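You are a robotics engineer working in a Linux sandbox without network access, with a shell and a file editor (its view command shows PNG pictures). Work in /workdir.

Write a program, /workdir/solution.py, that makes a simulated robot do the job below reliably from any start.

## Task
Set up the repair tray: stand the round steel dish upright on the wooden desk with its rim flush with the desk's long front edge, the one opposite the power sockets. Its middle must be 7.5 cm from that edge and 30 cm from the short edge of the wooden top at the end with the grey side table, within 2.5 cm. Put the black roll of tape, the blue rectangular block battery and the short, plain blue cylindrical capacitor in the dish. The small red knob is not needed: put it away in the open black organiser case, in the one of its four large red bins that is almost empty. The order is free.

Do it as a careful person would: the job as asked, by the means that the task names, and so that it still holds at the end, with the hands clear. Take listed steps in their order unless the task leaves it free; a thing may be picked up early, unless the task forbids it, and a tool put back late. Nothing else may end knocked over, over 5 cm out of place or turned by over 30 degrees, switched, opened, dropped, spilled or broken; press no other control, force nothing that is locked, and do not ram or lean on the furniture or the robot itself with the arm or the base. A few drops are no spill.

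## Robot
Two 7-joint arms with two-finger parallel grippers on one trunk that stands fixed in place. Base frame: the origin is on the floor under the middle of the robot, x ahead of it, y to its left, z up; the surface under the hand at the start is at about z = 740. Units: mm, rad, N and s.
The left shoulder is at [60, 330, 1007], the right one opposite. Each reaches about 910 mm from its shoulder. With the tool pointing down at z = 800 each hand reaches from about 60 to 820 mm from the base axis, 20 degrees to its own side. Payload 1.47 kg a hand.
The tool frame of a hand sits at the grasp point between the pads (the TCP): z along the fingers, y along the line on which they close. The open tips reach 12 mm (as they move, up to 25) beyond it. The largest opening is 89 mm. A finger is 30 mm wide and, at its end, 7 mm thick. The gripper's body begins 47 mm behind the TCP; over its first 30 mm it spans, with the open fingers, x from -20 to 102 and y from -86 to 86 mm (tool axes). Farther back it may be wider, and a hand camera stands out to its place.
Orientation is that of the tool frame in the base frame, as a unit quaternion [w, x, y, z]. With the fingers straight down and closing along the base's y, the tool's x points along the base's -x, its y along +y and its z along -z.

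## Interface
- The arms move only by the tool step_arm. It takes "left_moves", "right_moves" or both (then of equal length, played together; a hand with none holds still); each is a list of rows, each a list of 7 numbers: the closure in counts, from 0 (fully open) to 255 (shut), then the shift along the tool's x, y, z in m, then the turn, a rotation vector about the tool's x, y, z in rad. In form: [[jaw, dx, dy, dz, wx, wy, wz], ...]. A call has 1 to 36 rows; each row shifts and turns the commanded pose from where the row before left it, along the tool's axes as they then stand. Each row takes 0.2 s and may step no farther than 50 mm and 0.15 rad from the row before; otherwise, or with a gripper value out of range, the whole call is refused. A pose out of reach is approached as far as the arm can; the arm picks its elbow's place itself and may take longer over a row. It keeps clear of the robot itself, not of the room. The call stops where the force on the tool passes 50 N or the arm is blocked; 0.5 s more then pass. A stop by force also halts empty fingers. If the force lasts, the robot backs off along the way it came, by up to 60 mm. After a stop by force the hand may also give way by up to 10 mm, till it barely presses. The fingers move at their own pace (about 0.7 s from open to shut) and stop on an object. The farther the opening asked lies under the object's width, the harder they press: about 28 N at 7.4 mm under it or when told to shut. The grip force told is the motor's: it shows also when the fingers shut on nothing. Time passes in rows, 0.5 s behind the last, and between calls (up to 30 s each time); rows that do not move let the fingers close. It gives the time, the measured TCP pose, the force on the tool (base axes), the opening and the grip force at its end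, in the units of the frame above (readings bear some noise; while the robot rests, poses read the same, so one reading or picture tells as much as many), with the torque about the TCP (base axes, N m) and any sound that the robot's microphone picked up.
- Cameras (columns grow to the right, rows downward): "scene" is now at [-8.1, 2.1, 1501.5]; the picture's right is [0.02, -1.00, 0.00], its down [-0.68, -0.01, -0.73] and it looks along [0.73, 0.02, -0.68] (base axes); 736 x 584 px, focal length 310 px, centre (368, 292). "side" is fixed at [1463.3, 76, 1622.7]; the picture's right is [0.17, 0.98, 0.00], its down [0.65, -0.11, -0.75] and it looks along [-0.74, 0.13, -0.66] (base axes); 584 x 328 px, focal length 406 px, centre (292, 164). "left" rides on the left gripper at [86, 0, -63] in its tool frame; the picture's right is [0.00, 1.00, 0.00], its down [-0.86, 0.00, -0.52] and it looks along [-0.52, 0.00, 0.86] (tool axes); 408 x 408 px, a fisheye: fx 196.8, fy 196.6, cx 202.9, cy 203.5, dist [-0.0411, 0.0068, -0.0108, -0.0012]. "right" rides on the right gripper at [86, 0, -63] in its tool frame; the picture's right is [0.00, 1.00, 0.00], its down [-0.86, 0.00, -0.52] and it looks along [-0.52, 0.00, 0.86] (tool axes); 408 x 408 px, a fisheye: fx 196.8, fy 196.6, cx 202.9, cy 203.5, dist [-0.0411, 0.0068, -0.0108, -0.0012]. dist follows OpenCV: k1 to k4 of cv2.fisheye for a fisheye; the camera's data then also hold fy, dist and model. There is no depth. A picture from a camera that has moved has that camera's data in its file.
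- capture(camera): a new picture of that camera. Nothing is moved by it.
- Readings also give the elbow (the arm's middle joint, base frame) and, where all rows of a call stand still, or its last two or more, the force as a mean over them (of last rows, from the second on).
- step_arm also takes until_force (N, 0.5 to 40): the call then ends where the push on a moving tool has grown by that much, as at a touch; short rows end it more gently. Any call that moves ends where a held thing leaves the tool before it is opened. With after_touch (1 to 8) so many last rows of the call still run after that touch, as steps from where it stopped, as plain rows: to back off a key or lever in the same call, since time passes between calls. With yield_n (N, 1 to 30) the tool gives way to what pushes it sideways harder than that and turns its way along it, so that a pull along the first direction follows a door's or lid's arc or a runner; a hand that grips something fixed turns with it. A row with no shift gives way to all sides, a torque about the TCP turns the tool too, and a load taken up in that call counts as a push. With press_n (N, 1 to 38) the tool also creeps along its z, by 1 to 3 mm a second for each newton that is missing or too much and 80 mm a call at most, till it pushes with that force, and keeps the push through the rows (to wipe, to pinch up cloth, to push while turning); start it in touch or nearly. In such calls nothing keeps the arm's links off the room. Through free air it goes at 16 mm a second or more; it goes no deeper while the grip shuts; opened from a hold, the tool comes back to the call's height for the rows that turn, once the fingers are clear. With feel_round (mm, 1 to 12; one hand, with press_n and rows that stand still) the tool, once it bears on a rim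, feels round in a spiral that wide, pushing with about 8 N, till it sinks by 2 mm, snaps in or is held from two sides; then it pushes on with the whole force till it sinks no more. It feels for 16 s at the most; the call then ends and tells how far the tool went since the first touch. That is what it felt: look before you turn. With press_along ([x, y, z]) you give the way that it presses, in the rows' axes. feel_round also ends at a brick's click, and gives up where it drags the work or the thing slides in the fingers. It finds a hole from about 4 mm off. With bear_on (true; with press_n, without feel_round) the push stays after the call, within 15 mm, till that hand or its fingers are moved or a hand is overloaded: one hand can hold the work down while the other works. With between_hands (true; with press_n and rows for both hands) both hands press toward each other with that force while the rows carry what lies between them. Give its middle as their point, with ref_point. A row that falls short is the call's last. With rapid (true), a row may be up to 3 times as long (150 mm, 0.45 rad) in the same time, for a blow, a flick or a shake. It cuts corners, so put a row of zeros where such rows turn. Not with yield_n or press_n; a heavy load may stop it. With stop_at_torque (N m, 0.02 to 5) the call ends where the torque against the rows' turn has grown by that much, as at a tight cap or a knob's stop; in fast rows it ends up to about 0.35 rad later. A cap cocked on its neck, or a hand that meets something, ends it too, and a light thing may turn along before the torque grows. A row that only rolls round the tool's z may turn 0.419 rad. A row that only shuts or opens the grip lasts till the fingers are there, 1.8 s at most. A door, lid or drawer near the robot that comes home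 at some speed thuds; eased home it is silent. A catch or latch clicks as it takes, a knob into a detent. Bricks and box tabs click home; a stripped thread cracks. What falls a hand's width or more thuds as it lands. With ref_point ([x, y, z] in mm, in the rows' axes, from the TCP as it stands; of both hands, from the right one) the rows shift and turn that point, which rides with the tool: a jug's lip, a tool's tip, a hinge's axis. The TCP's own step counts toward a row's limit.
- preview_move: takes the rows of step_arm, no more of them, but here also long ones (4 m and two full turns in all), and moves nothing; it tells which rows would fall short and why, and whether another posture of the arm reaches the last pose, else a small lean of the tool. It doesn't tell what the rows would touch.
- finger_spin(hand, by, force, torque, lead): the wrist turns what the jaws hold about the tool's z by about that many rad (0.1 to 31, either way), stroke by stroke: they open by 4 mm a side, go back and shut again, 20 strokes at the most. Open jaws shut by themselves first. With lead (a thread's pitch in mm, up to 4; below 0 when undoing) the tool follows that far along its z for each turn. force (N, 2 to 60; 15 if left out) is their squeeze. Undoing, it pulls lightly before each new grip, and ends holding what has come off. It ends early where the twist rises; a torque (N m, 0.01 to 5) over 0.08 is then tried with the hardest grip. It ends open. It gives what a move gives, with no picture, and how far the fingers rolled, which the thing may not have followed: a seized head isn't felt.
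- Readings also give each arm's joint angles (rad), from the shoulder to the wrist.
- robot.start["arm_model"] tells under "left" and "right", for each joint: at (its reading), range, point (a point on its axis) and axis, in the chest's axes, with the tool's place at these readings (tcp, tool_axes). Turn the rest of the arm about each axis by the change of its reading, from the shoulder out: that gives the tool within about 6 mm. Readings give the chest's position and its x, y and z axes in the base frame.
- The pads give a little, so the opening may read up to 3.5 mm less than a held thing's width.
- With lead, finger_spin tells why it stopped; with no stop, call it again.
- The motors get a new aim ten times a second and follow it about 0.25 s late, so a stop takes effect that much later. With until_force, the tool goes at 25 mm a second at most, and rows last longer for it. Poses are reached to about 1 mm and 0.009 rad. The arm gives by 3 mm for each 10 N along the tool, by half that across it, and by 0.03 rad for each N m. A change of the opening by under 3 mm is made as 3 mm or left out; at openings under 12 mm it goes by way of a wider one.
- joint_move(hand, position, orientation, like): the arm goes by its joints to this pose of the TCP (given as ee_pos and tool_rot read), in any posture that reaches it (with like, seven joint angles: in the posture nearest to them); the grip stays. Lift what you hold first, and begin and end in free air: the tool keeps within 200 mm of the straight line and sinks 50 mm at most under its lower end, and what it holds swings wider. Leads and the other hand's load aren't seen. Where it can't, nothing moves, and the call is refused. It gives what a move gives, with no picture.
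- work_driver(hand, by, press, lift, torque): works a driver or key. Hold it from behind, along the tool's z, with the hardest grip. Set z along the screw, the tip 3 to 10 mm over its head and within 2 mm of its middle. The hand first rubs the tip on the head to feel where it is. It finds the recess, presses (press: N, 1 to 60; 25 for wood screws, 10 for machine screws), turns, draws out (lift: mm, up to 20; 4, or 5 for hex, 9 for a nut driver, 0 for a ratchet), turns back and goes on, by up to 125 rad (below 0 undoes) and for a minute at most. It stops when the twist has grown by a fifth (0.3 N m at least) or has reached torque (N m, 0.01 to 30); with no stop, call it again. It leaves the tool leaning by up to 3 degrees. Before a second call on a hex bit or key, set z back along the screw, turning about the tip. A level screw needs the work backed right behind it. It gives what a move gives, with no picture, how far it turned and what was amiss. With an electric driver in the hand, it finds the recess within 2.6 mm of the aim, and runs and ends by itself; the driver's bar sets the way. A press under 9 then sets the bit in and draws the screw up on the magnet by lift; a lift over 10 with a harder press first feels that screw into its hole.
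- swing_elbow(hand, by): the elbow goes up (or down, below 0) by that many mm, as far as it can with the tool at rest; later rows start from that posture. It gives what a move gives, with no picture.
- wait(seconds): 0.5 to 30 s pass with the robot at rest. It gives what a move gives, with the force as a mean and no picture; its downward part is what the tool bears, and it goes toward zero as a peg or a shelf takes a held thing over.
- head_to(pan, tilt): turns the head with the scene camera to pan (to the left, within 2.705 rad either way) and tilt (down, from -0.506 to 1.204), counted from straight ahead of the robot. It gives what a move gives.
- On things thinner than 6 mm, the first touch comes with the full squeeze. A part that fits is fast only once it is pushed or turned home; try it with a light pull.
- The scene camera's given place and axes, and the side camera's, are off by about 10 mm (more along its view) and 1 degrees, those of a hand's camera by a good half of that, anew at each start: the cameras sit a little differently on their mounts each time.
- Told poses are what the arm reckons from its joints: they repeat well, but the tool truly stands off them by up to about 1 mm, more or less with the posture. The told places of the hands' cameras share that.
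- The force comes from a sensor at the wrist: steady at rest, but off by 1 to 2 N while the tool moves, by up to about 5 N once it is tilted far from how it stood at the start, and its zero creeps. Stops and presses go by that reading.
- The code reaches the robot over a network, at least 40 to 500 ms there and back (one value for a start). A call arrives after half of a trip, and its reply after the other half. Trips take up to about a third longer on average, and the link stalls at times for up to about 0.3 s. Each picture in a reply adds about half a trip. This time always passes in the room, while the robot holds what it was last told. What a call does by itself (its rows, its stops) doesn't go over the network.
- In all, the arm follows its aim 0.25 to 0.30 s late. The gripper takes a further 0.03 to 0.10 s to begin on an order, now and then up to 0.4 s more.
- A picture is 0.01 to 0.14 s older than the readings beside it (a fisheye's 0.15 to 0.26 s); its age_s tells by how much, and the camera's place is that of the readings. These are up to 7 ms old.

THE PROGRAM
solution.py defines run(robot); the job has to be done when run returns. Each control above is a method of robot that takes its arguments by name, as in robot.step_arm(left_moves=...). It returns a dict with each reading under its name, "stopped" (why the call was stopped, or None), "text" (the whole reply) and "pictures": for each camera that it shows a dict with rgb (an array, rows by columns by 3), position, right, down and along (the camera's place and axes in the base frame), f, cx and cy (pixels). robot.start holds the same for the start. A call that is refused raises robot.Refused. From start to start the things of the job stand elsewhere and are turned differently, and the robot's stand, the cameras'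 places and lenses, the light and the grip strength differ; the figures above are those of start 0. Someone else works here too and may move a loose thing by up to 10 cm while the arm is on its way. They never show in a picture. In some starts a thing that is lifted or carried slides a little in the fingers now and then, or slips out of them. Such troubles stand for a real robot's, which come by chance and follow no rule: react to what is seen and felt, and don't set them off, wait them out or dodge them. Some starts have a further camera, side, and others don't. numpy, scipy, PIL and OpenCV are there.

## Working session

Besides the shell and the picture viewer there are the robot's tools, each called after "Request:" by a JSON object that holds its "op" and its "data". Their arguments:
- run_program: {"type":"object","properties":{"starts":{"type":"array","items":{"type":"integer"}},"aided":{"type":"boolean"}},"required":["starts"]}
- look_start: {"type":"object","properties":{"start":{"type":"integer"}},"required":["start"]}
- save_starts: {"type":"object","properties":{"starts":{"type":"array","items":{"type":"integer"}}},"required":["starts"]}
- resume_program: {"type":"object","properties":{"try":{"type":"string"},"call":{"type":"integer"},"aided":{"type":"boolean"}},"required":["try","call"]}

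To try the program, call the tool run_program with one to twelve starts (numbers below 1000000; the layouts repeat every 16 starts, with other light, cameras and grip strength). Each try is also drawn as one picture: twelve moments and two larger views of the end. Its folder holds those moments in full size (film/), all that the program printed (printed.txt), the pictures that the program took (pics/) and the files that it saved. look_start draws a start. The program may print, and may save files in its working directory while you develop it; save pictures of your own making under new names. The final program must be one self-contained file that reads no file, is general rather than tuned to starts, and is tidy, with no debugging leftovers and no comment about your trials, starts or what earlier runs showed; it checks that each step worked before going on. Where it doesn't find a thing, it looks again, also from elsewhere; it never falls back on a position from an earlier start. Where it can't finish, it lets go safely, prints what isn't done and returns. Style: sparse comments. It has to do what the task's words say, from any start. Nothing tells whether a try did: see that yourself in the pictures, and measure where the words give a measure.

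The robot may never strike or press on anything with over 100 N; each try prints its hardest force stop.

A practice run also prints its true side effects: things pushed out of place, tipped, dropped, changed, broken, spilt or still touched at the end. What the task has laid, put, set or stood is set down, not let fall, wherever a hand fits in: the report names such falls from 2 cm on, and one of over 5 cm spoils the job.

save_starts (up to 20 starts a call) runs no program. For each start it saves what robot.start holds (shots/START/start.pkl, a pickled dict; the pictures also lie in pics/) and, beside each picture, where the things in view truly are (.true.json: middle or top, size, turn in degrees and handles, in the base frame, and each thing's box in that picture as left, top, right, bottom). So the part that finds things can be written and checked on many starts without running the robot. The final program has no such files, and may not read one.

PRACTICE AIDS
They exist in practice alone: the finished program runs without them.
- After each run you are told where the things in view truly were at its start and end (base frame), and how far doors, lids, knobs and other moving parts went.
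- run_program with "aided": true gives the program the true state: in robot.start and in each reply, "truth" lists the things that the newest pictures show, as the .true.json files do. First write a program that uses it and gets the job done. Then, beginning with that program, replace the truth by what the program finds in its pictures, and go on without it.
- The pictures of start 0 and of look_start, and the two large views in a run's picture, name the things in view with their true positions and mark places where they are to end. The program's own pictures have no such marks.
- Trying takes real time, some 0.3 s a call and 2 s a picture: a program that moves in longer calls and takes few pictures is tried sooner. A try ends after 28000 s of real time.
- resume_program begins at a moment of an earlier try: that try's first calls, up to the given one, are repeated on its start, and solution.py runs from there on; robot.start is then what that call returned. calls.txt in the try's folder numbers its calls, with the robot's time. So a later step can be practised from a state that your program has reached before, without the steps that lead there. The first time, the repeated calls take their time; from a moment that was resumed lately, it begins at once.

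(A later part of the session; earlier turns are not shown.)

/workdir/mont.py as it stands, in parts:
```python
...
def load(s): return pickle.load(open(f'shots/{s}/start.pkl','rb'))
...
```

```bash
cd /workdir; ls runs/002_start0 runs/002_start0/pics | head -40; head -c 9000 runs/002_start0/printed.txt | cut -c1-260; head -5 runs/002_start0/calls.txt | cut -c1-200
```

```text
runs/002_start0:
calls.txt
film
film.png
log.pkl
pics
printed.txt
solution.py

runs/002_start0/pics:
000_left.json
000_left.png
000_right.json
000_right.png
000_scene.json
000_scene.png
000_side.json
000_side.png
002_right.json
002_right.png
['Refused', 'start']
right [ 640 -290  950] -> [640.4, -288.9, 950.5] [0.0, 0.0, 1.0, 0.0] None [] 3.0 88.8 [0.4, 0.3, -0.5] 3.5
time_s: 3.0
left_ee_pos: [390.9, 320.5, 1070.1]
left_tool_rot: [0.0, 0.0, 1.0, 0.0]
left_contact_force: [-0.2, -0.1, 0.1]
left_wrist_torque: [0.01, -0.03, 0.0]
left_opening: 88.8
left_grasp_force: 0.1
left_joint angles: [1.08, -0.75, -0.714, 2.187, -0.463, 1.571, -2.625]
left_elbow: [10.1, 497.1, 1247.8]
right_ee_pos: [640.4, -288.9, 950.5]
right_tool_rot: [0.0, 0.0, 1.0, 0.0]
right_contact_force: [0.4, 0.3, -0.5]
right_wrist_torque: [-0.06, 0.07, 0.0]
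right_opening: 88.8
right_grasp_force: 0.1
right_joint angles: [-0.133, 0.4, 0.25, 1.576, -0.105, 1.178, -3.004]
right_elbow: [221.0, -338.0, 1257.0]
right joints allow a turn about the tool's z of: [6.283, 0.0]
chest position: [0.1, -0.1, 1007.1]
chest axes: [[1.0, 0.0, 0.0], [0.0, 1.0, 0.0], [0.0, 0.0, 1.0]]
head pan, tilt: [0.021, 0.75]
dict_keys(['stopped', 'text', 'taken', 'truth', 'pictures']) taken
right [ 700 -261  880] -> [699.9, -263.0, 880.8] [0.0, 0.0, 1.0, 0.0] None [] 5.4 88.8 [0.3, 0.5, 0.2] 2.5
right [ 740 -261  850] -> [740.4, -261.7, 850.4] [0.0, 0.0, 1.0, 0.0] None [] 6.5 88.8 [-0.1, -0.1, 0.2] 2.0
right [ 740 -261  930] -> [740.3, -260.5, 873.5] [-0.055, 0.0, 0.998, -0.001] None [] 7.5 88.8 [-0.7, -0.6, -0.1] 1.3
right [ 450 -350 1000] -> [450.9, -349.6, 999.8] [-0.004, 0.001, 1.0, 0.001] None [] 11.2 88.8 [0.0, 0.1, 0.3] 4.1
left [560 350 900] -> [559.5, 349.8, 900.2] [-0.003, 0.001, 1.0, -0.001] None [] 13.3 88.8 [0.1, -1.1, -0.1] 3.1
left [500 350 830] -> [500.9, 350.5, 829.7] [0.004, -0.001, 1.0, 0.0] None [] 14.8 88.8 [-0.2, -0.6, 0.3] 2.0
left [400 350 850] -> [400.1, 349.3, 850.5] [0.0, -0.001, 1.0, 0.0] None [] 16.3 88.8 [0.0, -0.2, -0.1] 1.8
left [400 350 765] -> [399.9, 350.9, 764.8] [-0.003, -0.001, 1.0, 0.0] None [] 17.6 88.8 [0.0, -0.3, 0.2] 2.4
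left [400 350 880] -> [399.4, 349.5, 880.2] [0.003, 0.003, 1.0, 0.0] None [] 18.9 88.8 [-0.2, 0.1, 0.1] 2.1
left [411 137 880] -> [412.0, 137.5, 879.6] [-0.002, -0.003, 1.0, 0.001] None [] 21.6 88.8 [0.2, -0.5, 0.1] 2.9
left [411 137 830] -> [410.6, 136.1, 829.9] [-0.002, 0.001, 1.0, 0.0] None [] 23.5 88.8 [0.0, -0.4, -0.5] 2.3
left [538  77 830] -> [538.1, 76.8, 830.6] [0.002, 0.001, 1.0, 0.002] None [] 25.1 88.8 [-0.4, -0.1, 0.1] 1.5
left [538  77 790] -> [537.6, 76.8, 789.4] [0.001, 0.001, 1.0, -0.003] None [] 26.2 88.8 [-0.2, -0.8, 0.4] 1.1
left [538  77 880] -> [537.8, 77.0, 880.9] [0.0, 0.0, 1.0, 0.0] None [] 27.5 88.8 [-0.3, -0.6, 0.2] 1.3
left [400 300 880] -> [399.4, 299.6, 880.7] [0.001, 0.001, 1.0, -0.001] None [] 29.6 88.8 [0.0, -0.2, -0.1] 2.7
left [400 250 785] -> [400.0, 250.8, 784.8] [-0.004, -0.004, 1.0, 0.003] None [] 30.9 88.8 [-0.2, -0.2, 0.3] 1.4
left [400 250 740] -> [400.1, 249.6, 752.3] [-0.002, 0.0, 1.0, 0.001] stopped in row 13 (left hand): the force on the tool changed by as much as was asked; the commanded pose now lies on the row's line, as far along as the tool got [] 34.1 88.8 [-0.3, 0.1, 1.1
    [399.9, 249.6, 752.3] [0.2, -0.2, 0.3] 88.8
left [400 250 785] -> [400.6, 250.1, 784.8] [-0.002, 0.0, 1.0, 0.001] None [] 36.7 68.0 [-0.3, -0.4, -0.1] 1.4
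left [400 250 740] -> [401.0, 250.4, 759.1] [-0.002, 0.0, 1.0, 0.0] stopped in row 11 (left hand): the force on the tool changed by as much as was asked; the commanded pose now lies on the row's line, as far along as the tool got [] 39.5 68.0 [-0.3, 0.6, 1.4] 
    [401.0, 250.3, 759.1] [0.0, 0.5, 0.8] 68.0
left [400 250 785] -> [399.7, 249.8, 784.9] [0.003, 0.001, 1.0, -0.001] None [] 42.1 46.7 [-0.3, -0.3, 0.0] 1.5
left [400 250 740] -> [399.6, 250.0, 763.2] [0.002, 0.001, 1.0, -0.001] stopped in row 9 (left hand): the force on the tool changed by as much as was asked; the commanded pose now lies on the row's line, as far along as the tool got [] 44.7 46.7 [-0.4, -0.2, 1
    [399.6, 250.0, 763.2] [-0.3, -0.2, 0.8] 46.7
left [400 250 785] -> [400.4, 249.6, 784.7] [-0.002, -0.004, 1.0, -0.001] None [] 47.3 30.1 [-0.2, 0.0, -0.1] 1.8
left [400 250 740] -> [399.8, 249.9, 764.9] [-0.001, -0.001, 1.0, 0.0] stopped in row 9 (left hand): the force on the tool changed by as much as was asked; the commanded pose now lies on the row's line, as far along as the tool got [] 49.7 30.1 [0.2, 0.2, 0.0]
    [399.6, 249.8, 764.9] [0.3, 0.2, 0.2] 30.1
left [400 250 785] -> [400.3, 250.7, 784.5] [0.0, -0.001, 1.0, -0.001] None [] 52.4 16.0 [-0.1, -0.2, 0.0] 1.4
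left [400 250 740] -> [400.4, 250.0, 765.1] [0.0, -0.001, 1.0, 0.0] stopped in row 9 (left hand): the force on the tool changed by as much as was asked; the commanded pose now lies on the row's line, as far along as the tool got [] 54.7 16.0 [-0.1, -0.1, 0.1] 
    [400.4, 249.9, 765.1] [0.1, -0.2, 0.4] 16.0
left [400 250 785] -> [400.1, 251.0, 784.7] [0.0, 0.004, 1.0, -0.001] None [] 57.3 0.0 [-0.1, -0.2, 0.2] 1.6
left [400 250 740] -> [400.4, 250.0, 764.4] [0.0, 0.003, 1.0, 0.003] stopped in row 9 (left hand): the force on the tool changed by as much as was asked; the commanded pose now lies on the row's line, as far along as the tool got [] 59.9 0.0 [-0.4, 0.2, 1.2] 3
    [400.3, 250.0, 764.4] [-0.2, -0.2, 0.2] 0.0
time_s: 61.0
left_ee_pos: [400.3, 250.0, 764.4]
left_tool_rot: [0.0, 0.002, 1.0, 0.003]
left_contact_force: [-0.2, -0.2, 0.2]
left_mean force: [-0.07, -0.1, 0.31]
left_wrist_torque: [0.01, -0.04, 0.0]
left_opening: 0.0
left_grasp_force: 22.0
left_joint angles: [0.923, 0.073, -0.67, 2.683, 0.099, 0.403, -2.985]
left_elbow: [124.1, 300.1, 1295.8]
right_ee_pos: [451.0, -349.3, 999.8]
right_tool_rot: [-0.004, 0.001, 1.0, 0.001]
right_contact_force: [-0.1, 0.1, -0.1]
right_mean force: [-0.08, -0.05, -0.15]
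right_wrist_torque: [-0.02, -0.01, 0.0]
right_opening: 88.8
right_grasp_force: 0.0
right_joint angles: [-2.063, 0.525, 2.192, 2.208, -0.433, 1.293, -2.812]
right_elbow: [41.0, -455.9, 1276.1]
chest position: [0.1, -0.1, 1007.1]
chest axes: [[1.0, 0.0, 0.0], [0.0, 1.0, 0.0], [0.0, 0.0, 1.0]]
head pan, tilt: [0.021, 0.75]
left [400 250 900] -> [399.4, 250.7, 899.7] [0.003, 0.0, 1.0, 0.001] None [] 62.5 88.8 [0.1, 0.6, 0.5] 1.4
1 3.0 s step_arm
2 3.2 s capture
3 5.4 s step_arm
4 6.5 s step_arm
5 7.5 s step_arm
```

```bash
cd /workdir; cat > solution.py <<'E'
import numpy as np, time, pickle
from scipy.spatial.transform import Rotation as Ro
SH={'left':np.array([60,330.]),'right':np.array([60,-330.])}
def rot(q): return Ro.from_quat(list(q[1:])+[q[0]])
def down(yaw): return Ro.from_euler('z',yaw)*Ro.from_euler('y',np.pi)
def run(robot):
    st=dict(robot.start); log=[]
    def yaw_of(h):
        R=rot(st[h+'_tool_rot']).as_matrix();p=np.array(st[h+'_ee_pos'])
        y=np.arctan2(-R[1,0],-R[0,0]);d=p[:2]-SH[h]
        e=np.pi+np.arctan2(d[1],d[0])+st[h+'_joint angles'][6]*(1 if h=='left' else -1)
        return y+2*np.pi*np.round((e-y)/2/np.pi)
    def go(h,p,yaw,jaw=0,step=40,**k):
        p0=np.array(st[h+'_ee_pos']);R=rot(st[h+'_tool_rot']);y0=yaw_of(h);d=np.array(p)-p0
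        n=int(max(1,np.ceil(np.linalg.norm(d)/step),np.ceil(abs(yaw-y0)/.14)))
        rows=[]
        for i in range(n):
            R1=down(y0+(yaw-y0)*(i+1)/n)
            rows.append([jaw,*(R.inv().apply(d/n)/1000),*(R.inv()*R1).as_rotvec()]);R=R1
        r=robot.step_arm(**{h+'_moves':[[float(x) for x in r] for r in rows]},**k)
        st.update(r)
        print(h,np.round(p),round(yaw,2),'->',r[h+'_ee_pos'],round(yaw_of(h),2),r['stopped'],r['time_s'],r[h+'_joint angles'],r[h+'_elbow'])
        return r
    def shot(h,tag):
        r=robot.capture(camera=h); log.append(dict(tag=tag,hand=h,pic=r['pictures'][h],pos=st[h+'_ee_pos'],rot=st[h+'_tool_rot'],truth=r['truth']))
    def cam(h,c,yaw,tag):
        go(h,np.array(c)-down(yaw).apply([86,0,-63]),yaw); robot.wait(seconds=0.5); shot(h,tag)
    pi=np.pi
    cam('right',[520,-30,1000],3*pi/2,'rA')
    cam('right',[520,-30,1000],pi,'rB')
    cam('right',[640,-261,1000],3*pi/2+1,'case1')
    cam('right',[740,-240,950],3*pi/2,'case2')
    cam('right',[740,-240,900],3*pi/2,'case3')
    go('right',[450,-350,1000],3*pi/2)
    cam('left',[520,200,1000],pi/2,'lA')
    cam('left',[520,200,1000],pi,'lB')
    cam('left',[510,350,920],pi,'dish')
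    cam('left',[620,350,870],pi,'dish2')
    cam('left',[600,228,880],pi,'tape')
    cam('left',[497,137,880],pi,'batt')
    cam('left',[624,77,860],pi,'cap')
    cam('left',[652,150,860],3*pi/2,'knob')
    cam('left',[450,300,900],3*pi/2,'x')
    go('left',[420,230,765],pi/2+.6)
    shot('left','dishside')
    go('left',[400,350,900],pi/2+.6)
    pickle.dump(log,open('log.pkl','wb'))
E
```

```text
(no output)
```

Request:
{"op": "run_program", "data": {"starts": [0], "aided": true}}

```text
start 0: the program ran to its end; ended at 63 s after 46 calls; force stops 0; side effects: none; picture: runs/003_start0/film.png
truly, at the start (base frame, mm): steel parts dish middle [510.0, 350.0, 761.0], turned -90.0 degrees; electronics desk top [600.0, 620.0, 740.0], turned -90.0 degrees; insulating tape middle [547.0, 228.0, 749.0], turned -83.0 degrees; parts dish top [510.0, 350.0, 754.0], turned -90.0 degrees; block battery middle [411.0, 137.0, 764.0], turned -174.0 degrees; large capacitor middle [538.0, 77.0, 748.0], turned -98.0 degrees; spare knob middle [652.0, 64.0, 748.0], turned 22.0 degrees; front corner bin top [740.0, -261.0, 744.0], turned -90.0 degrees; push switch bin middle [720.0, -127.0, 765.0], turned -90.0 degrees; front case latch middle [767.0, -93.0, 765.0], turned to 178.0 degrees (shut 0.0, open 178.0); red test lead middle [640.0, 156.0, 746.0]; brass potentiometer bin middle [760.0, -127.0, 765.0], turned -90.0 degrees; new carbon filter middle [765.0, 18.0, 745.0], turned -90.0 degrees; display bin middle [760.0, -181.0, 765.0], turned -90.0 degrees; stepper driver board middle [800.0, -120.0, 764.0], turned -89.0 degrees; driver board bin middle [800.0, -127.0, 765.0], turned -90.0 degrees
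truly, at the end (base frame, mm): steel parts dish middle [472.0, 309.0, 761.0], turned -90.0 degrees; electronics desk top [600.0, 620.0, 740.0], turned -90.0 degrees; insulating tape middle [547.0, 228.0, 749.0], turned -83.0 degrees; parts dish top [472.0, 309.0, 754.0], turned -90.0 degrees; block battery middle [411.0, 137.0, 764.0], turned -174.0 degrees; large capacitor middle [538.0, 77.0, 748.0], turned -98.0 degrees; spare knob middle [652.0, 64.0, 748.0], turned 22.0 degrees; front corner bin top [740.0, -261.0, 744.0], turned -90.0 degrees; red probe middle [628.0, 335.0, 745.0], turned -90.0 degrees; green rechargeable cell middle [646.0, 450.0, 748.0], turned -90.0 degrees; black probe middle [670.0, 335.0, 745.0], turned -90.0 degrees; orange rechargeable cell middle [661.0, 450.0, 748.0], turned -90.0 degrees; cell tray middle [670.0, 450.0, 744.0], turned -90.0 degrees; blue rechargeable cell middle [676.0, 450.0, 748.0], turned -90.0 degrees; purple rechargeable cell middle [691.0, 450.0, 748.0], turned -90.0 degrees; red test lead middle [640.0, 156.0, 746.0]
truly, parts that move: front case latch turns from 0 (shut) to 178 (open) degrees: 178 at the start, 178 to 178 on the way, 178 at the end; meter dial turns from 0 (shut) to 270 (open) degrees: 0 at the start, 0 to 0 on the way, 0 at the end
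right [ 520. -116.  937.] 4.71 -> [520.1, -116.4, 936.2] 4.71 None 3.1 [0.192, 0.161, 0.257, 1.943, -0.045, 1.049, -1.103] [152.0, -298.0, 1288.0]
right [434. -30. 937.] 3.14 -> [433.5, -29.8, 936.5] 3.14 None 7.8 [0.393, 0.063, 0.293, 2.059, -0.031, 1.019, 0.702] [117.6, -290.1, 1296.1]
right [ 712. -307.  937.] 5.71 -> [713.0, -307.0, 933.9] 5.71 None 14.0 [-0.15, 0.716, 0.302, 1.141, -0.197, 1.318, -2.442] [290.0, -348.9, 1195.0]
right [ 740. -326.  887.] 4.71 -> [740.4, -325.3, 886.9] 4.71 None 17.7 [-0.061, 0.846, 0.12, 1.033, -0.087, 1.265, -1.522] [313.9, -339.2, 1162.2]
right [ 740. -326.  837.] 4.71 -> [739.3, -327.0, 838.0] 4.71 None 20.2 [-0.061, 0.887, 0.115, 1.101, -0.101, 1.162, -1.517] [320.0, -340.0, 1152.1]
right [ 450 -350 1000] 4.71 -> [449.9, -351.4, 998.6] 4.71 None 24.4 [-0.178, -0.29, 0.113, 2.246, 0.031, 1.18, -1.651] [27.8, -318.0, 1303.0]
left [520. 286. 937.] 1.57 -> [519.7, 286.6, 936.4] 1.58 None 27.4 [0.962, 0.012, -0.869, 2.122, 0.003, 1.012, -1.473] [113.9, 322.0, 1300.1]
left [434. 200. 937.] 3.14 -> [433.5, 200.0, 938.4] 3.13 None 32.1 [0.916, -0.255, -0.553, 2.354, -0.155, 1.007, 0.454] [62.9, 371.1, 1302.0]
left [424. 350. 857.] 3.14 -> [423.6, 349.4, 856.7] 3.14 None 35.5 [0.754, -0.253, -0.817, 2.573, -0.262, 0.761, 0.145] [57.8, 383.8, 1300.1]
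left [534. 350. 807.] 3.14 -> [534.3, 350.2, 807.4] 3.14 None 38.4 [0.731, 0.372, -0.785, 2.199, 0.394, 0.714, -0.323] [190.0, 262.9, 1265.9]
left [514. 228. 817.] 3.14 -> [514.2, 229.1, 817.4] 3.14 None 41.5 [0.953, 0.291, -0.742, 2.241, 0.307, 0.705, -0.003] [159.2, 252.0, 1275.9]
left [411. 137. 817.] 3.14 -> [410.4, 135.7, 817.0] 3.14 None 44.4 [1.208, 0.045, -0.7, 2.491, 0.052, 0.614, 0.466] [110.0, 291.8, 1298.1]
left [538.  77. 797.] 3.14 -> [538.7, 77.8, 796.1] 3.14 None 47.3 [1.026, 0.55, -0.592, 1.927, 0.426, 0.792, 0.199] [184.0, 182.1, 1234.0]
left [652.  64. 797.] 4.71 -> [651.4, 64.0, 798.1] 4.71 None 51.8 [0.944, 0.977, -0.798, 1.337, 0.712, 1.121, 1.634] [245.0, 138.9, 1140.8]
left [450. 214. 837.] 4.71 -> [449.3, 214.0, 835.8] 4.72 None 55.3 [1.84, 0.218, -1.545, 2.449, 0.34, 0.709, 1.607] [93.0, 253.8, 1293.1]
left [420 230 765] 2.17 -> [421.3, 231.4, 767.6] 2.17 None 61.2 [1.15, 0.176, -0.84, 2.585, 0.286, 0.463, -0.913] [130.9, 267.9, 1289.1]
left [400 350 900] 2.17 -> [399.4, 349.1, 898.4] 2.17 None 63.3 [0.838, -0.527, -0.862, 2.576, -0.471, 0.988, -0.648] [11.0, 443.9, 1276.8]
```

```bash
cd /workdir; cat > v1.py <<'E'
import pickle,cv2,numpy as np
L=pickle.load(open('runs/003_start0/log.pkl','rb'))
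for l in L: print(l['tag'],[t['centre'] for t in l['truth'] if t['name']=='steel parts dish'] if isinstance(l['truth'],list) else l['truth'].keys())
D={l['tag']:l for l in L}
def m(tags,name,f=2):
    ims=[cv2.resize(D[t]['pic']['rgb'],None,fx=f,fy=f,interpolation=cv2.INTER_CUBIC) for t in tags]
    cv2.imwrite(f'view/{name}.png',np.vstack([np.hstack(ims[:2]),np.hstack(ims[2:])])[...,::-1])
m(['case1','case2','case3','rA'],'a')
m(['dish','dish2','tape','dishside'],'b')
m(['batt','cap','knob','lB'],'c')
E
python3 v1.py
```

```text
rA [[510.0, 350.0, 761.0]]
rB [[510.0, 350.0, 761.0]]
case1 [[510.0, 350.0, 761.0]]
case2 [[510.0, 350.0, 761.0]]
case3 [[510.0, 350.0, 761.0]]
lA [[510.0, 350.0, 761.0]]
lB [[510.0, 350.0, 761.0]]
dish [[510.0, 350.0, 761.0]]
dish2 [[474.0, 313.0, 761.0]]
tape [[474.0, 313.0, 761.0]]
batt [[474.0, 313.0, 761.0]]
cap [[474.0, 313.0, 761.0]]
knob [[474.0, 313.0, 761.0]]
x [[474.0, 313.0, 761.0]]
dishside [[470.0, 306.0, 768.0]]
```

View /workdir/view/a.png

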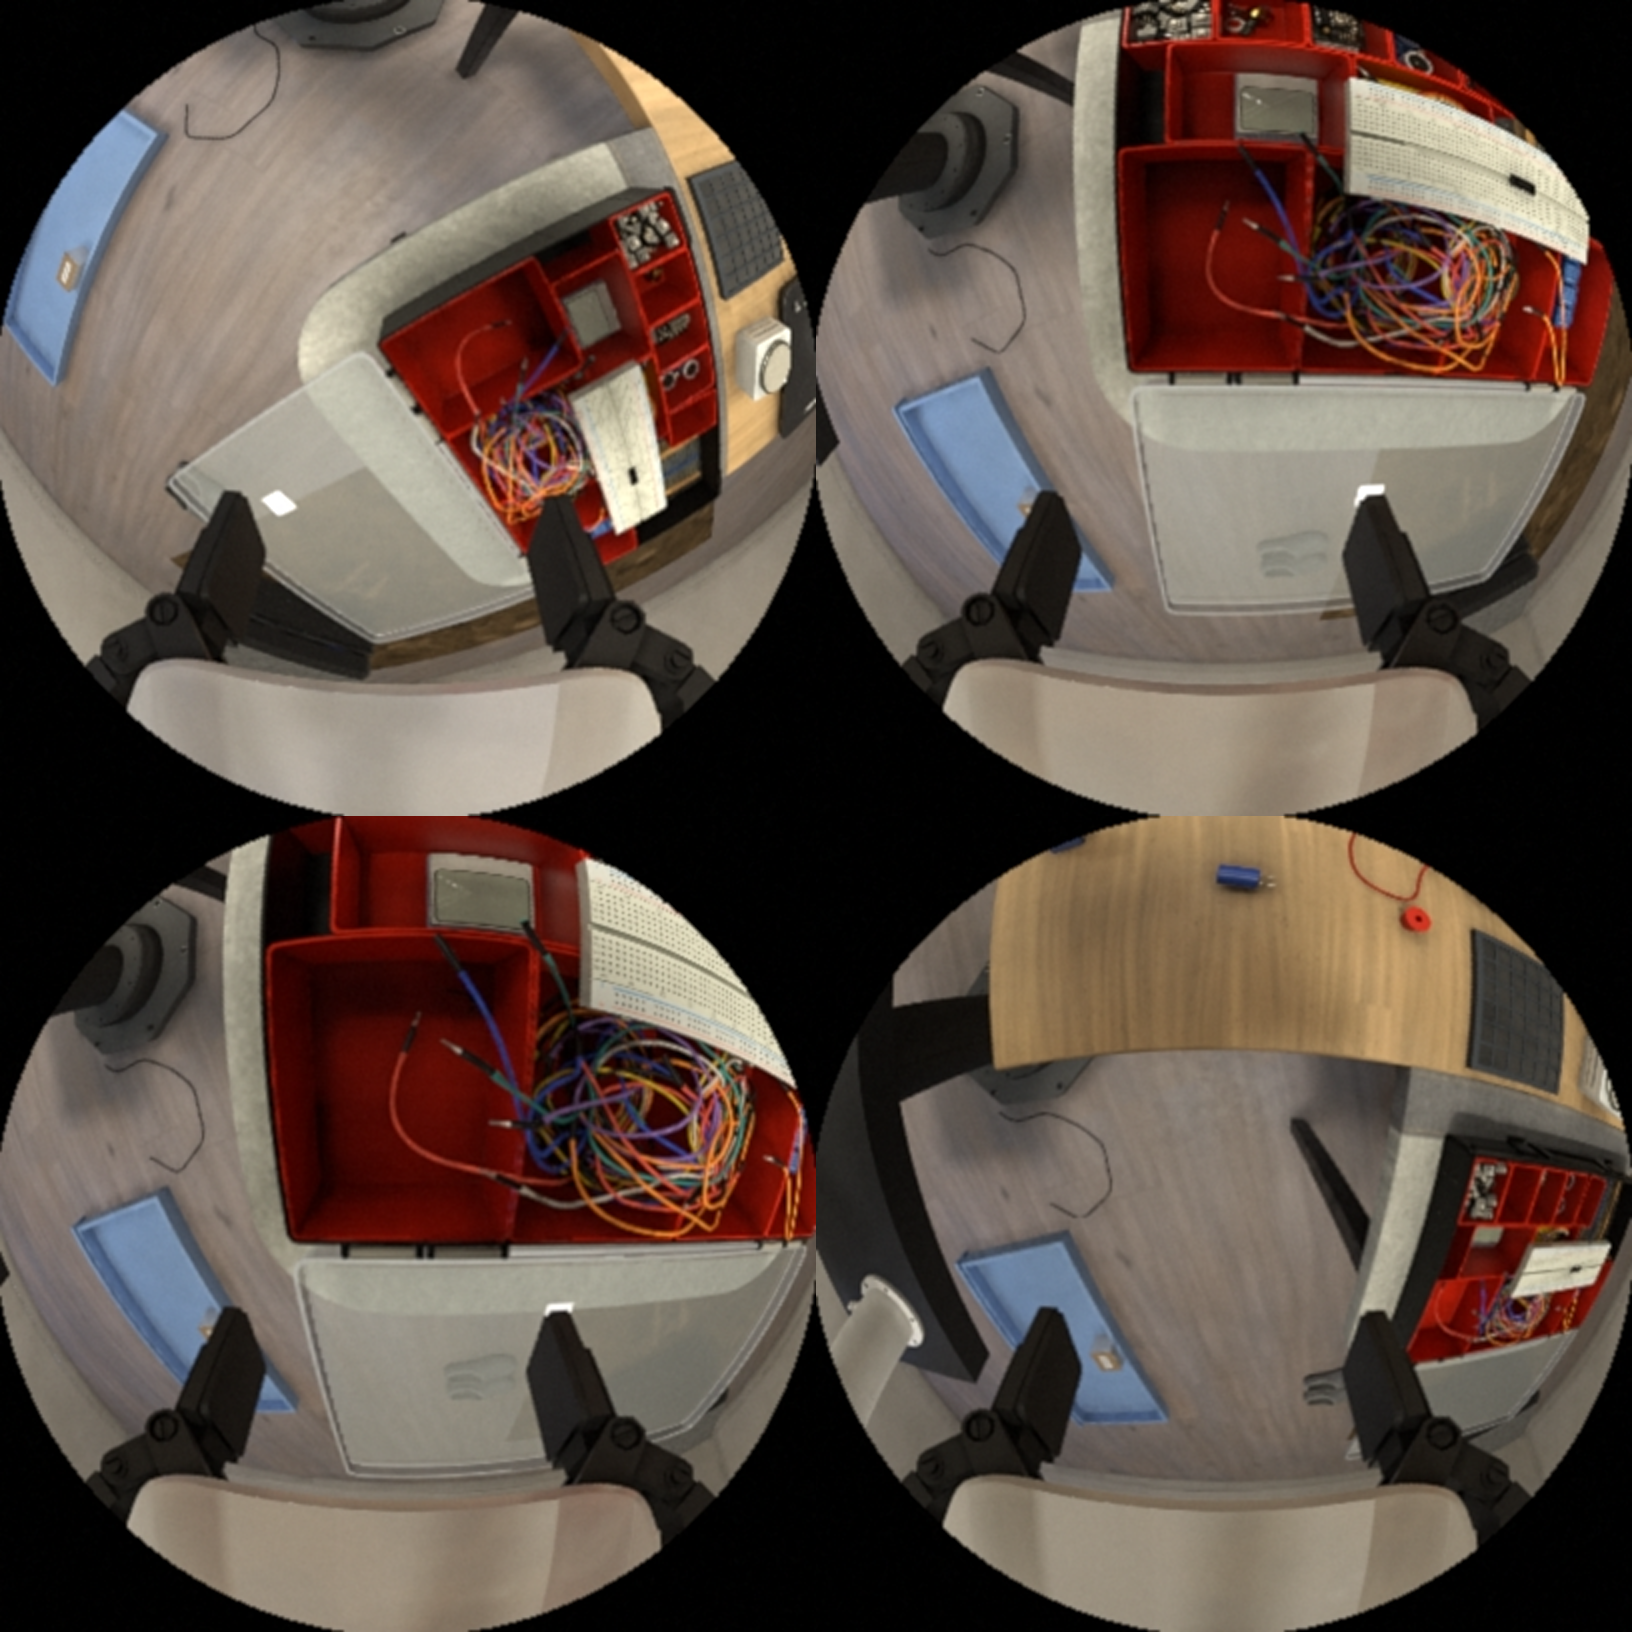

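View /workdir/view/b.png

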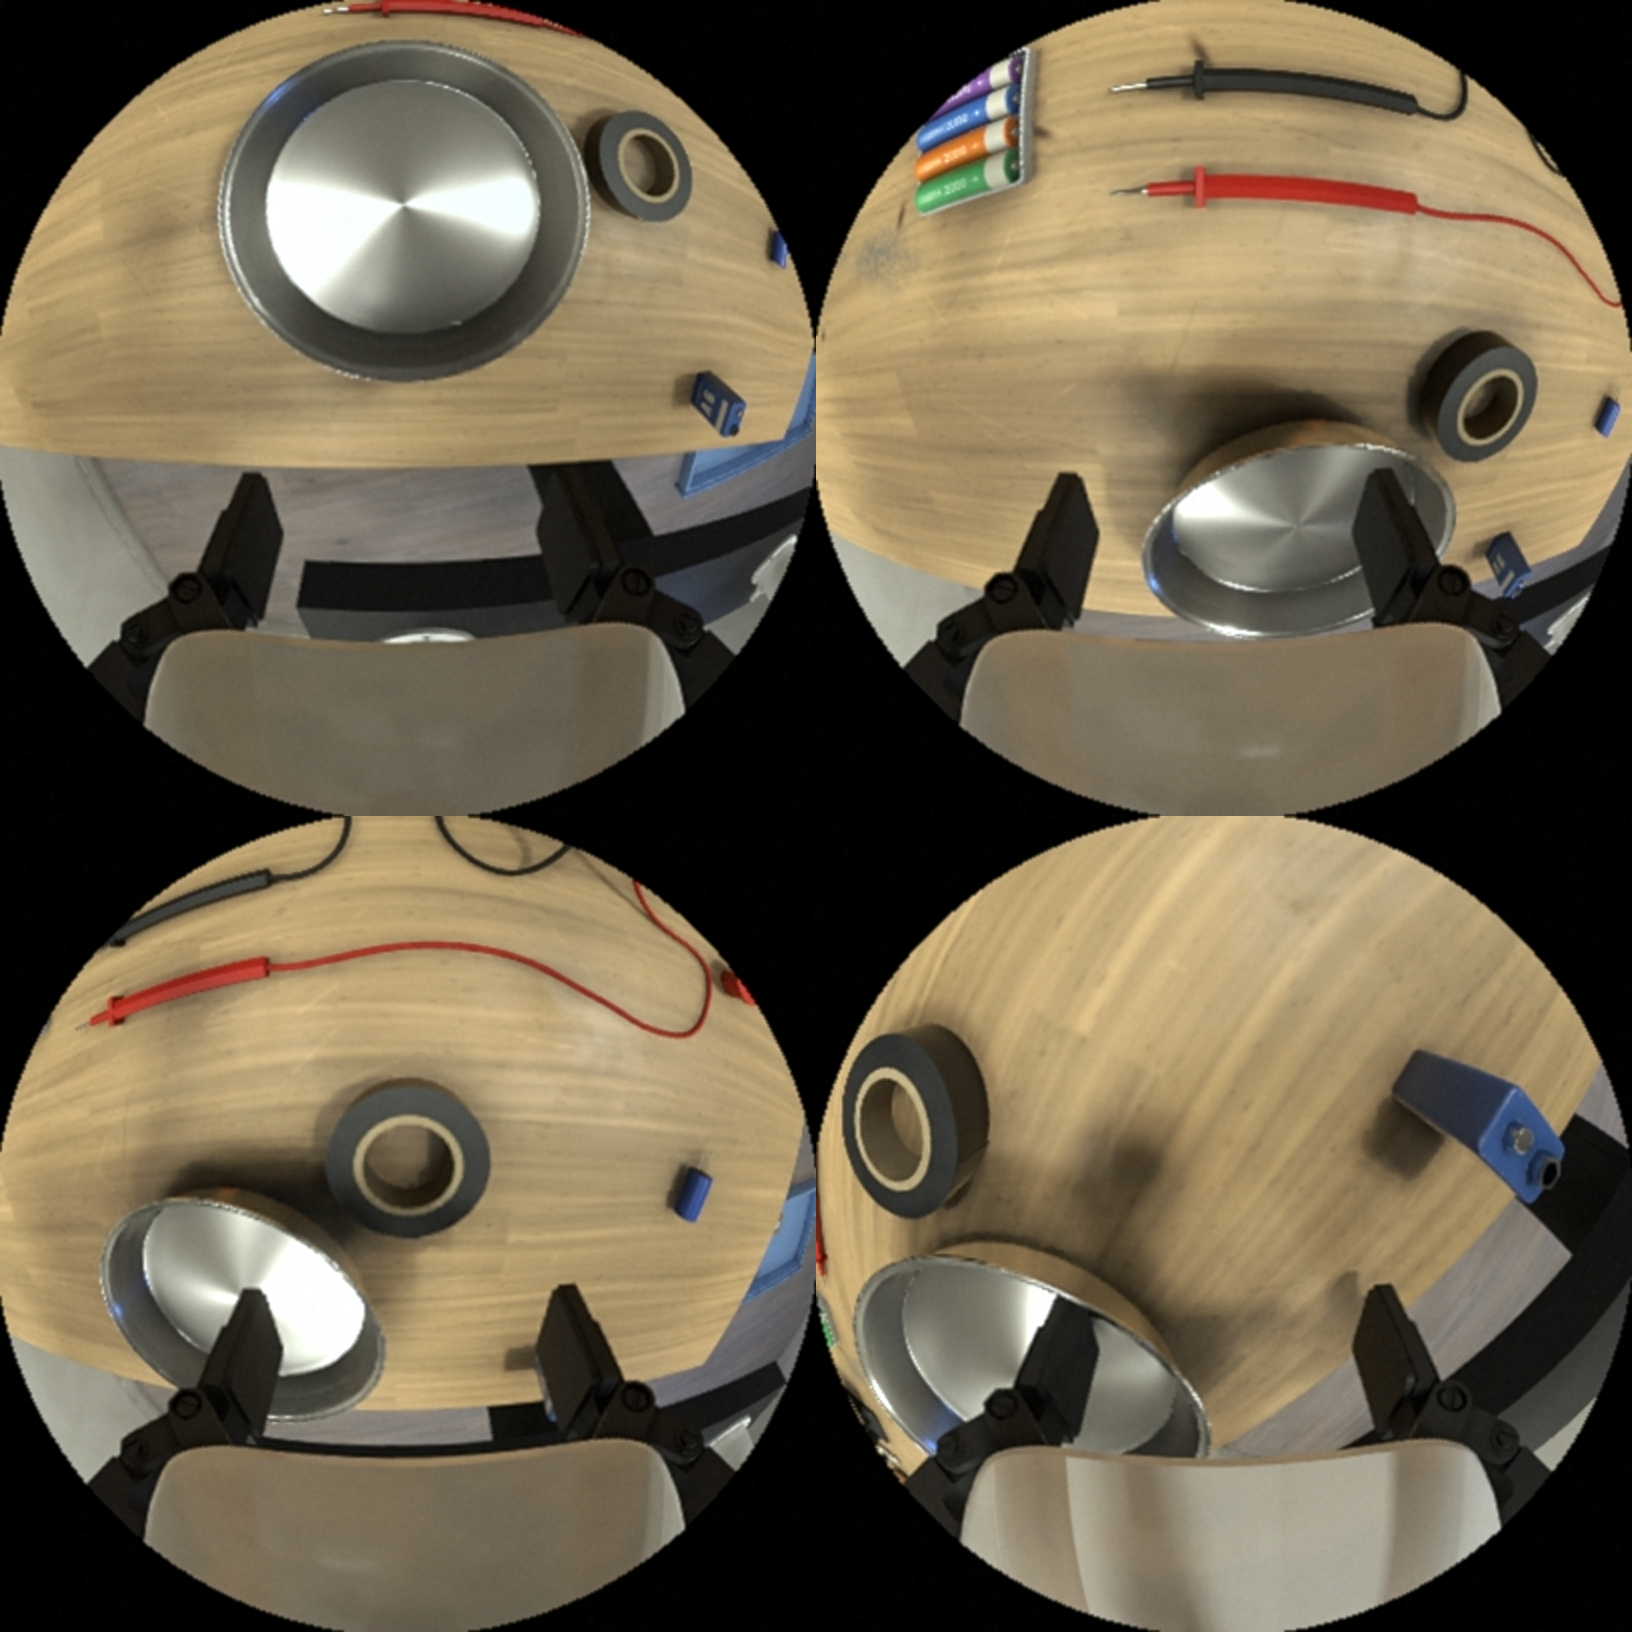

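View /workdir/view/c.png

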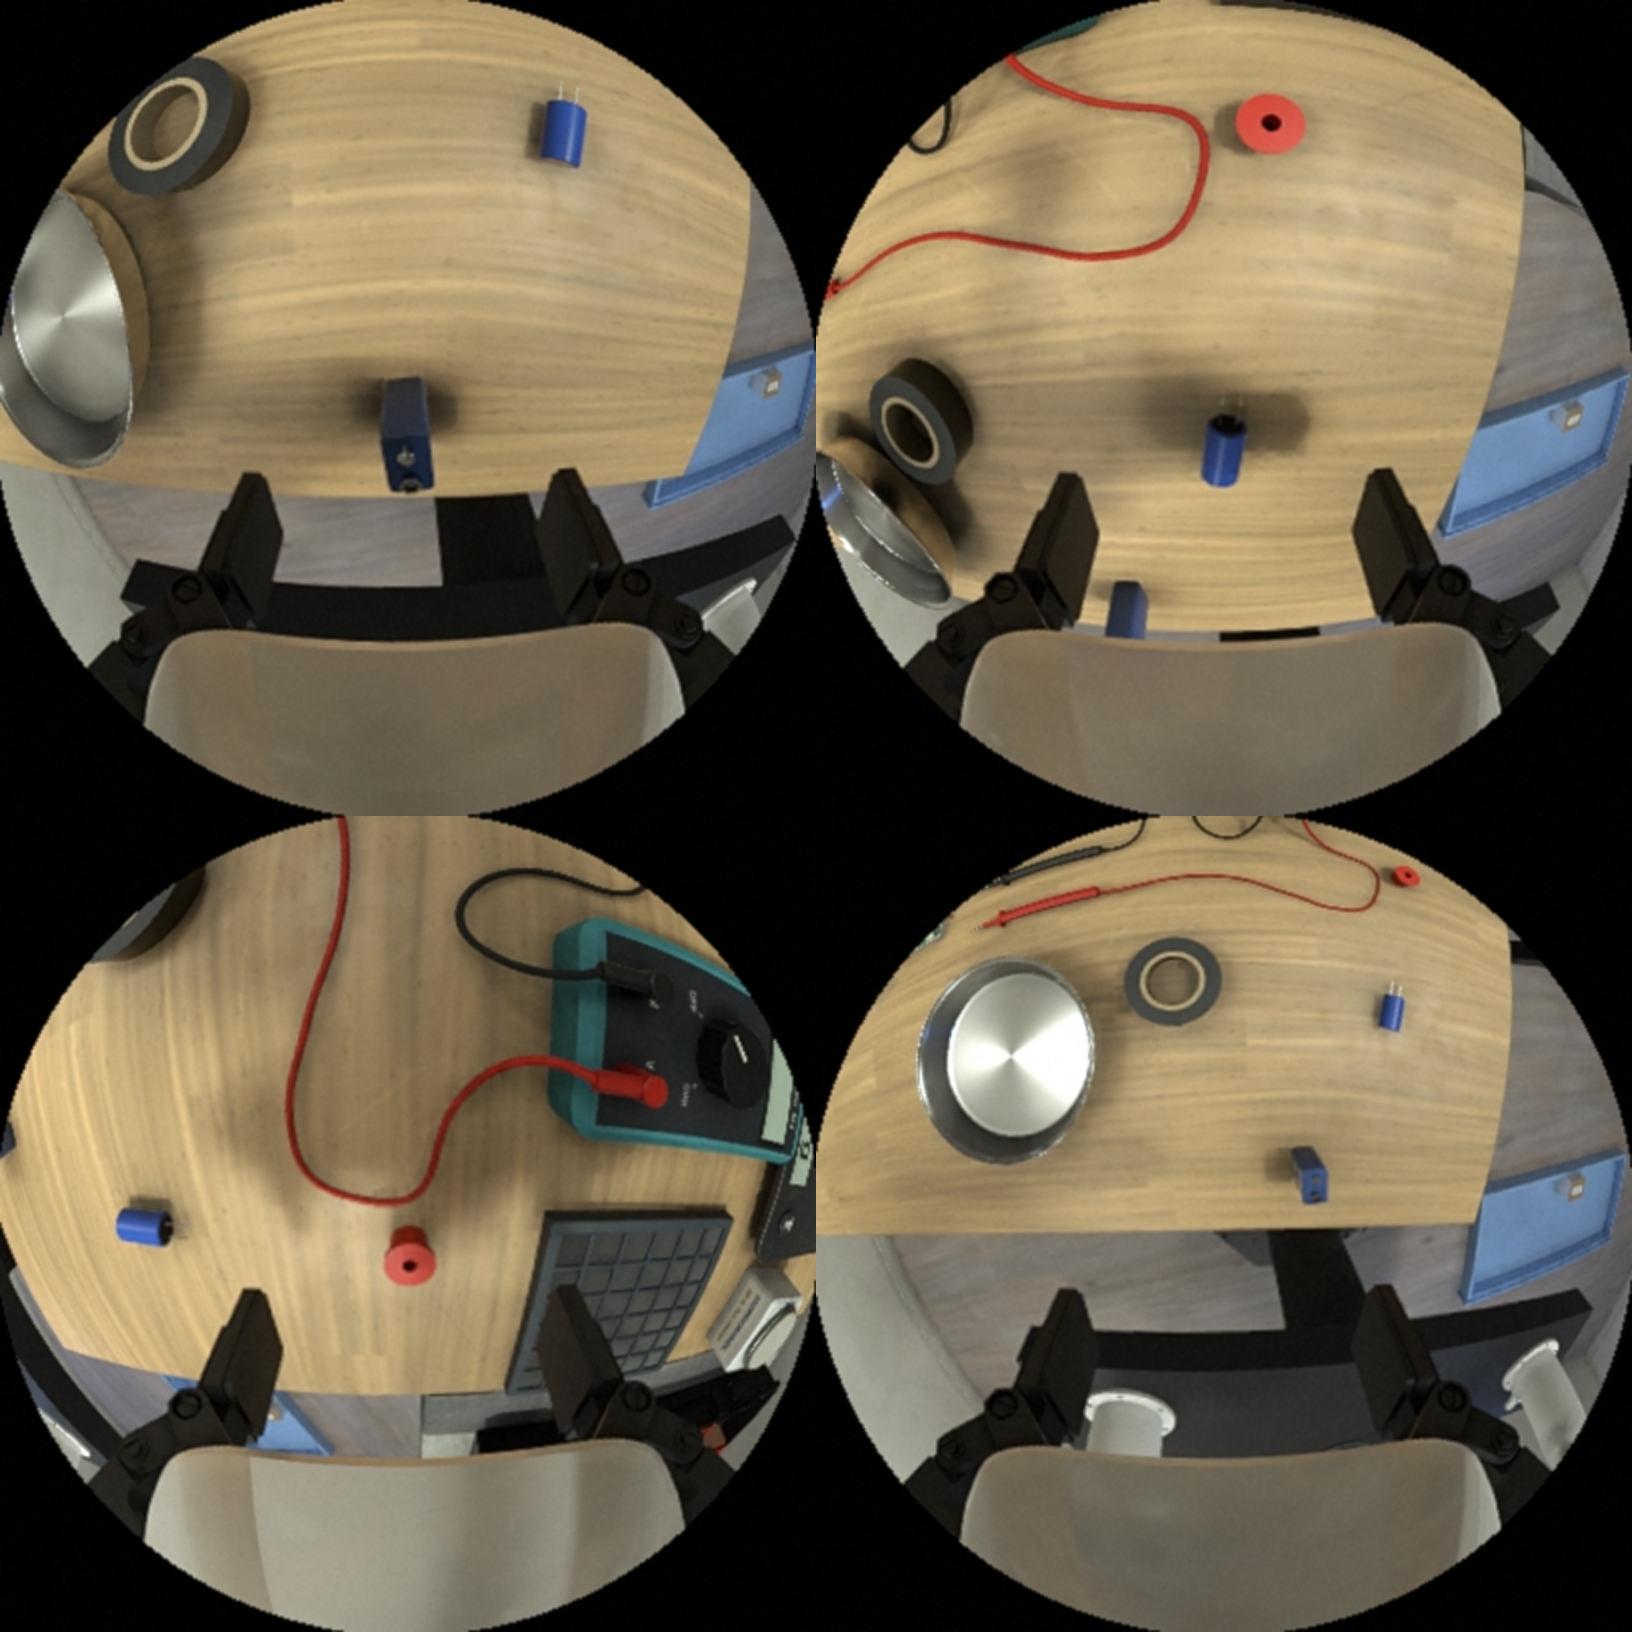

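```bash
cd /workdir; cat > cam0.py <<'E'
import numpy as np,cv2
from scipy.spatial.transform import Rotation as Ro
class View:
    def __init__(s,pic,fix=None):
        s.pic=pic; s.rgb=pic['rgb']
        s.R0=np.array([pic['right'],pic['down'],pic['along']],float).T; s.p0=np.array(pic['position'],float)
        s.k=pic.get('dist'); s.f=np.array([pic['f'],pic.get('fy',pic['f'])]); s.c=np.array([pic['cx'],pic['cy']])
        s.set(np.zeros(6) if fix is None else fix)
    def set(s,fix):
        s.p=s.p0+s.R0@fix[:3]; s.R=s.R0@Ro.from_rotvec(fix[3:]).as_matrix()
    def dist(s,t):
        t2=t*t;k=s.k
        return t*(1+t2*(k[0]+t2*(k[1]+t2*(k[2]+t2*k[3]))))
    def project(s,P):
        q=(P-s.p)@s.R
        if s.k is None: return q[...,:2]/np.maximum(q[...,2:],1e-3)*s.f+s.c
        r=np.hypot(q[...,0],q[...,1])+1e-9
        t=np.minimum(np.arctan2(r,q[...,2]),1.4)
        return q[...,:2]*(s.dist(t)/r)[...,None]*s.f+s.c
    def rays(s,uv):
        m=(np.asarray(uv,float)-s.c)/s.f
        if s.k is None: d=np.concatenate([m,np.ones_like(m[...,:1])],-1)
        else:
            r=np.hypot(m[...,0],m[...,1])+1e-9
            T=np.linspace(0,1.35,400);t=np.interp(r,s.dist(T),T)
            d=np.concatenate([m*(np.sin(t)/r)[...,None],np.cos(t)[...,None]],-1)
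        return d@s.R.T
    def hit(s,uv,z):
        d=s.rays(uv); return s.p+d*((z-s.p[2])/d[...,2:])
    def ortho(s,x0,x1,y0,y1,z,res=1,img=None):
        X,Y=np.meshgrid(np.arange(x1,x0,-res),np.arange(y1,y0,-res),indexing='ij')
        uv=s.project(np.stack([X,Y,np.full_like(X,z,dtype=float)],-1)).astype(np.float32)
        return cv2.remap(s.rgb if img is None else img,uv[...,0],uv[...,1],cv2.INTER_LINEAR)
E
cat > v2.py <<'E'
import pickle,cv2,numpy as np
from cam0 import *
L=pickle.load(open('runs/003_start0/log.pkl','rb'))
D={l['tag']:l for l in L}
ims=[View(D[t]['pic']).ortho(300,800,-100,500,740) for t in('lA','lB','rA','rB')]
ims+= [View(D[t]['pic']).ortho(670,1020,-360,60,788,.7)[:500,:600] for t in('case1','case2')]
cv2.imwrite('view/a.png',np.vstack([np.hstack(ims[i:i+2]) for i in(0,2,4)])[...,::-1])
E
python3 v2.py
```

```text
(no output)
```

View /workdir/view/a.png

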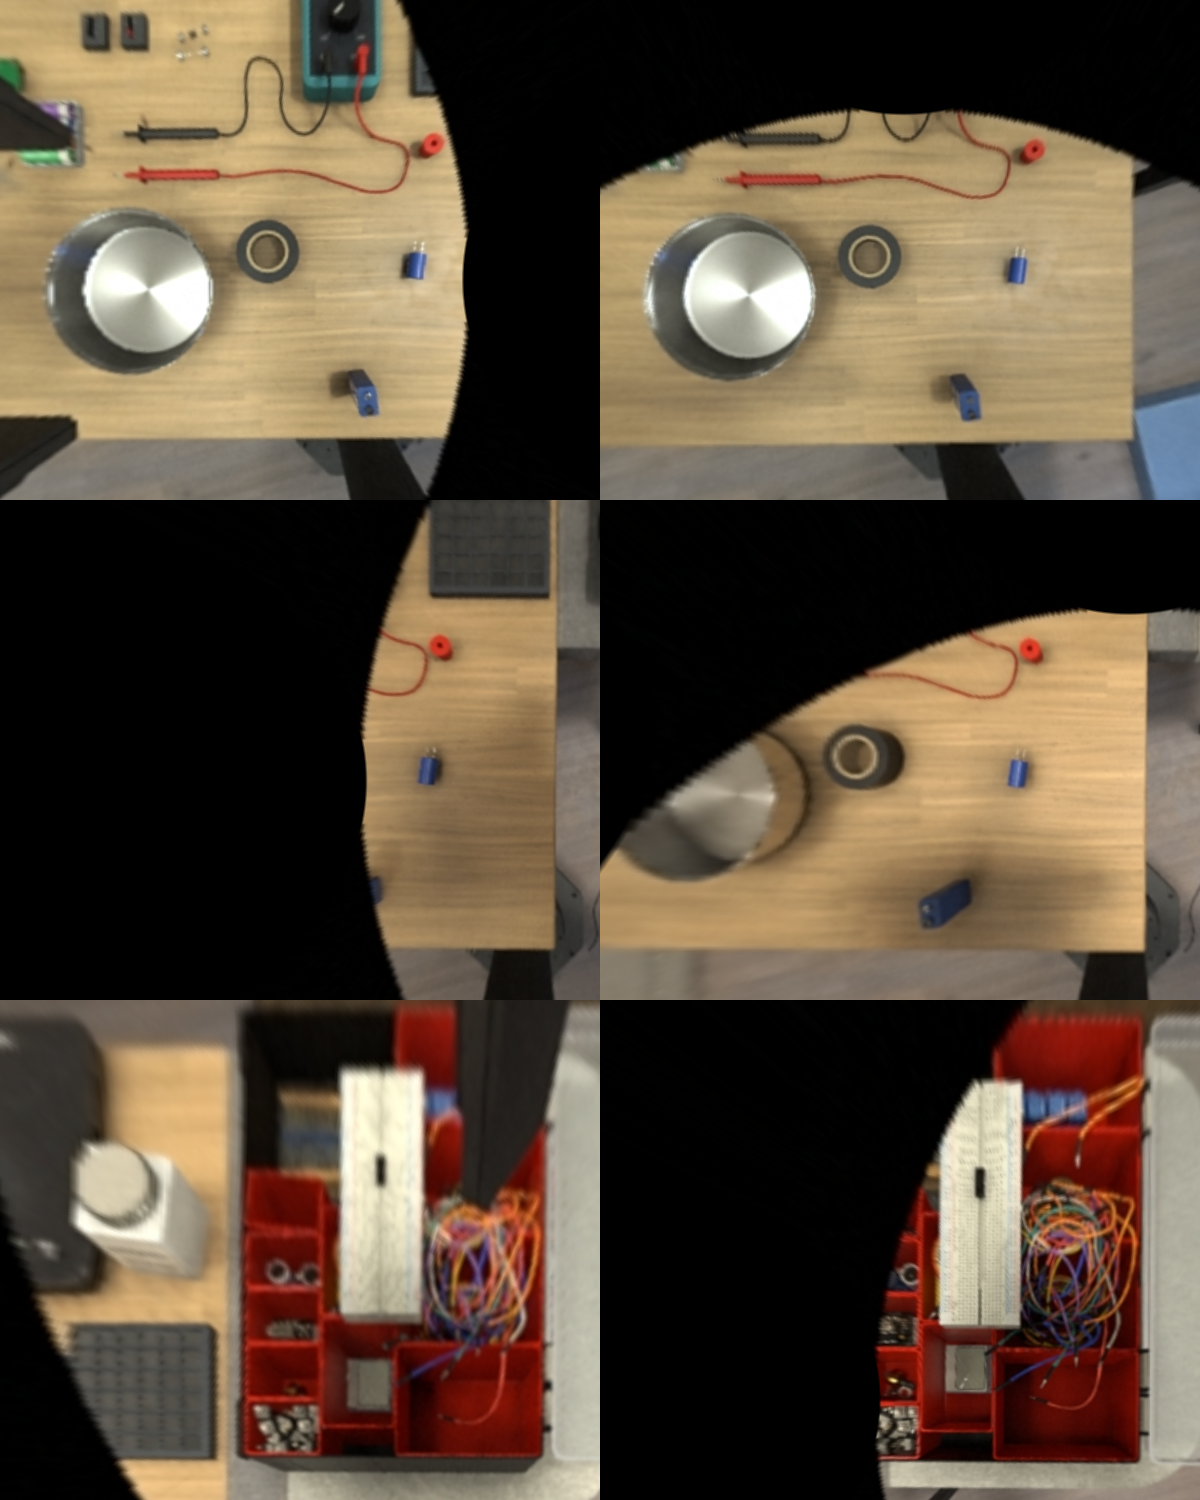

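```bash
cd /workdir; python3 - <<'E'
s=open('solution.py').read()
i=s.index("    pi=np.pi")
s=s[:i]+'''    pi=np.pi
    desk=[t for t in robot.start['truth'] if t['name']=='electronics desk'][0]['top']
    O=np.array([desk[0]-250,desk[1]-670,740.])
    def c(h,u,v,z,yaw,tag): cam(h,O+[u,v,z],yaw,tag)
    def park(h):
        s=1 if h=='left' else -1
        go(h,[400,s*450,1000],pi+s*0.3)
    park('left')
    c('right',220,100,200,pi,'rA')
    c('right',120,20,200,pi/2,'rB')
    c('right',150,220,200,3*pi/2,'rC')
    c('right',330,-130,260,7*pi/4,'case1')
    c('right',380,-200,190,3*pi/2,'case2')
    park('right')
    c('left',200,330,200,pi,'lA')
    c('left',120,200,200,pi/2,'lB')
    c('left',150,420,200,3*pi/2,'lC')
    c('left',270,200,300,pi,'survey')
    if abs(robot.start['pictures']['scene']['f']-310.4)<.1:
      for jaw in (0,60,120,170,210,255):
        go('left',O+[140,700,110],pi*.6,jaw); robot.wait(seconds=1); shot('left','jaw%d'%jaw)
    pickle.dump(dict(log=log,O=O,start=dict(robot.start)),open('log.pkl','wb'))
'''
open('solution.py','w').write(s)
E
```

```text
(no output)
```

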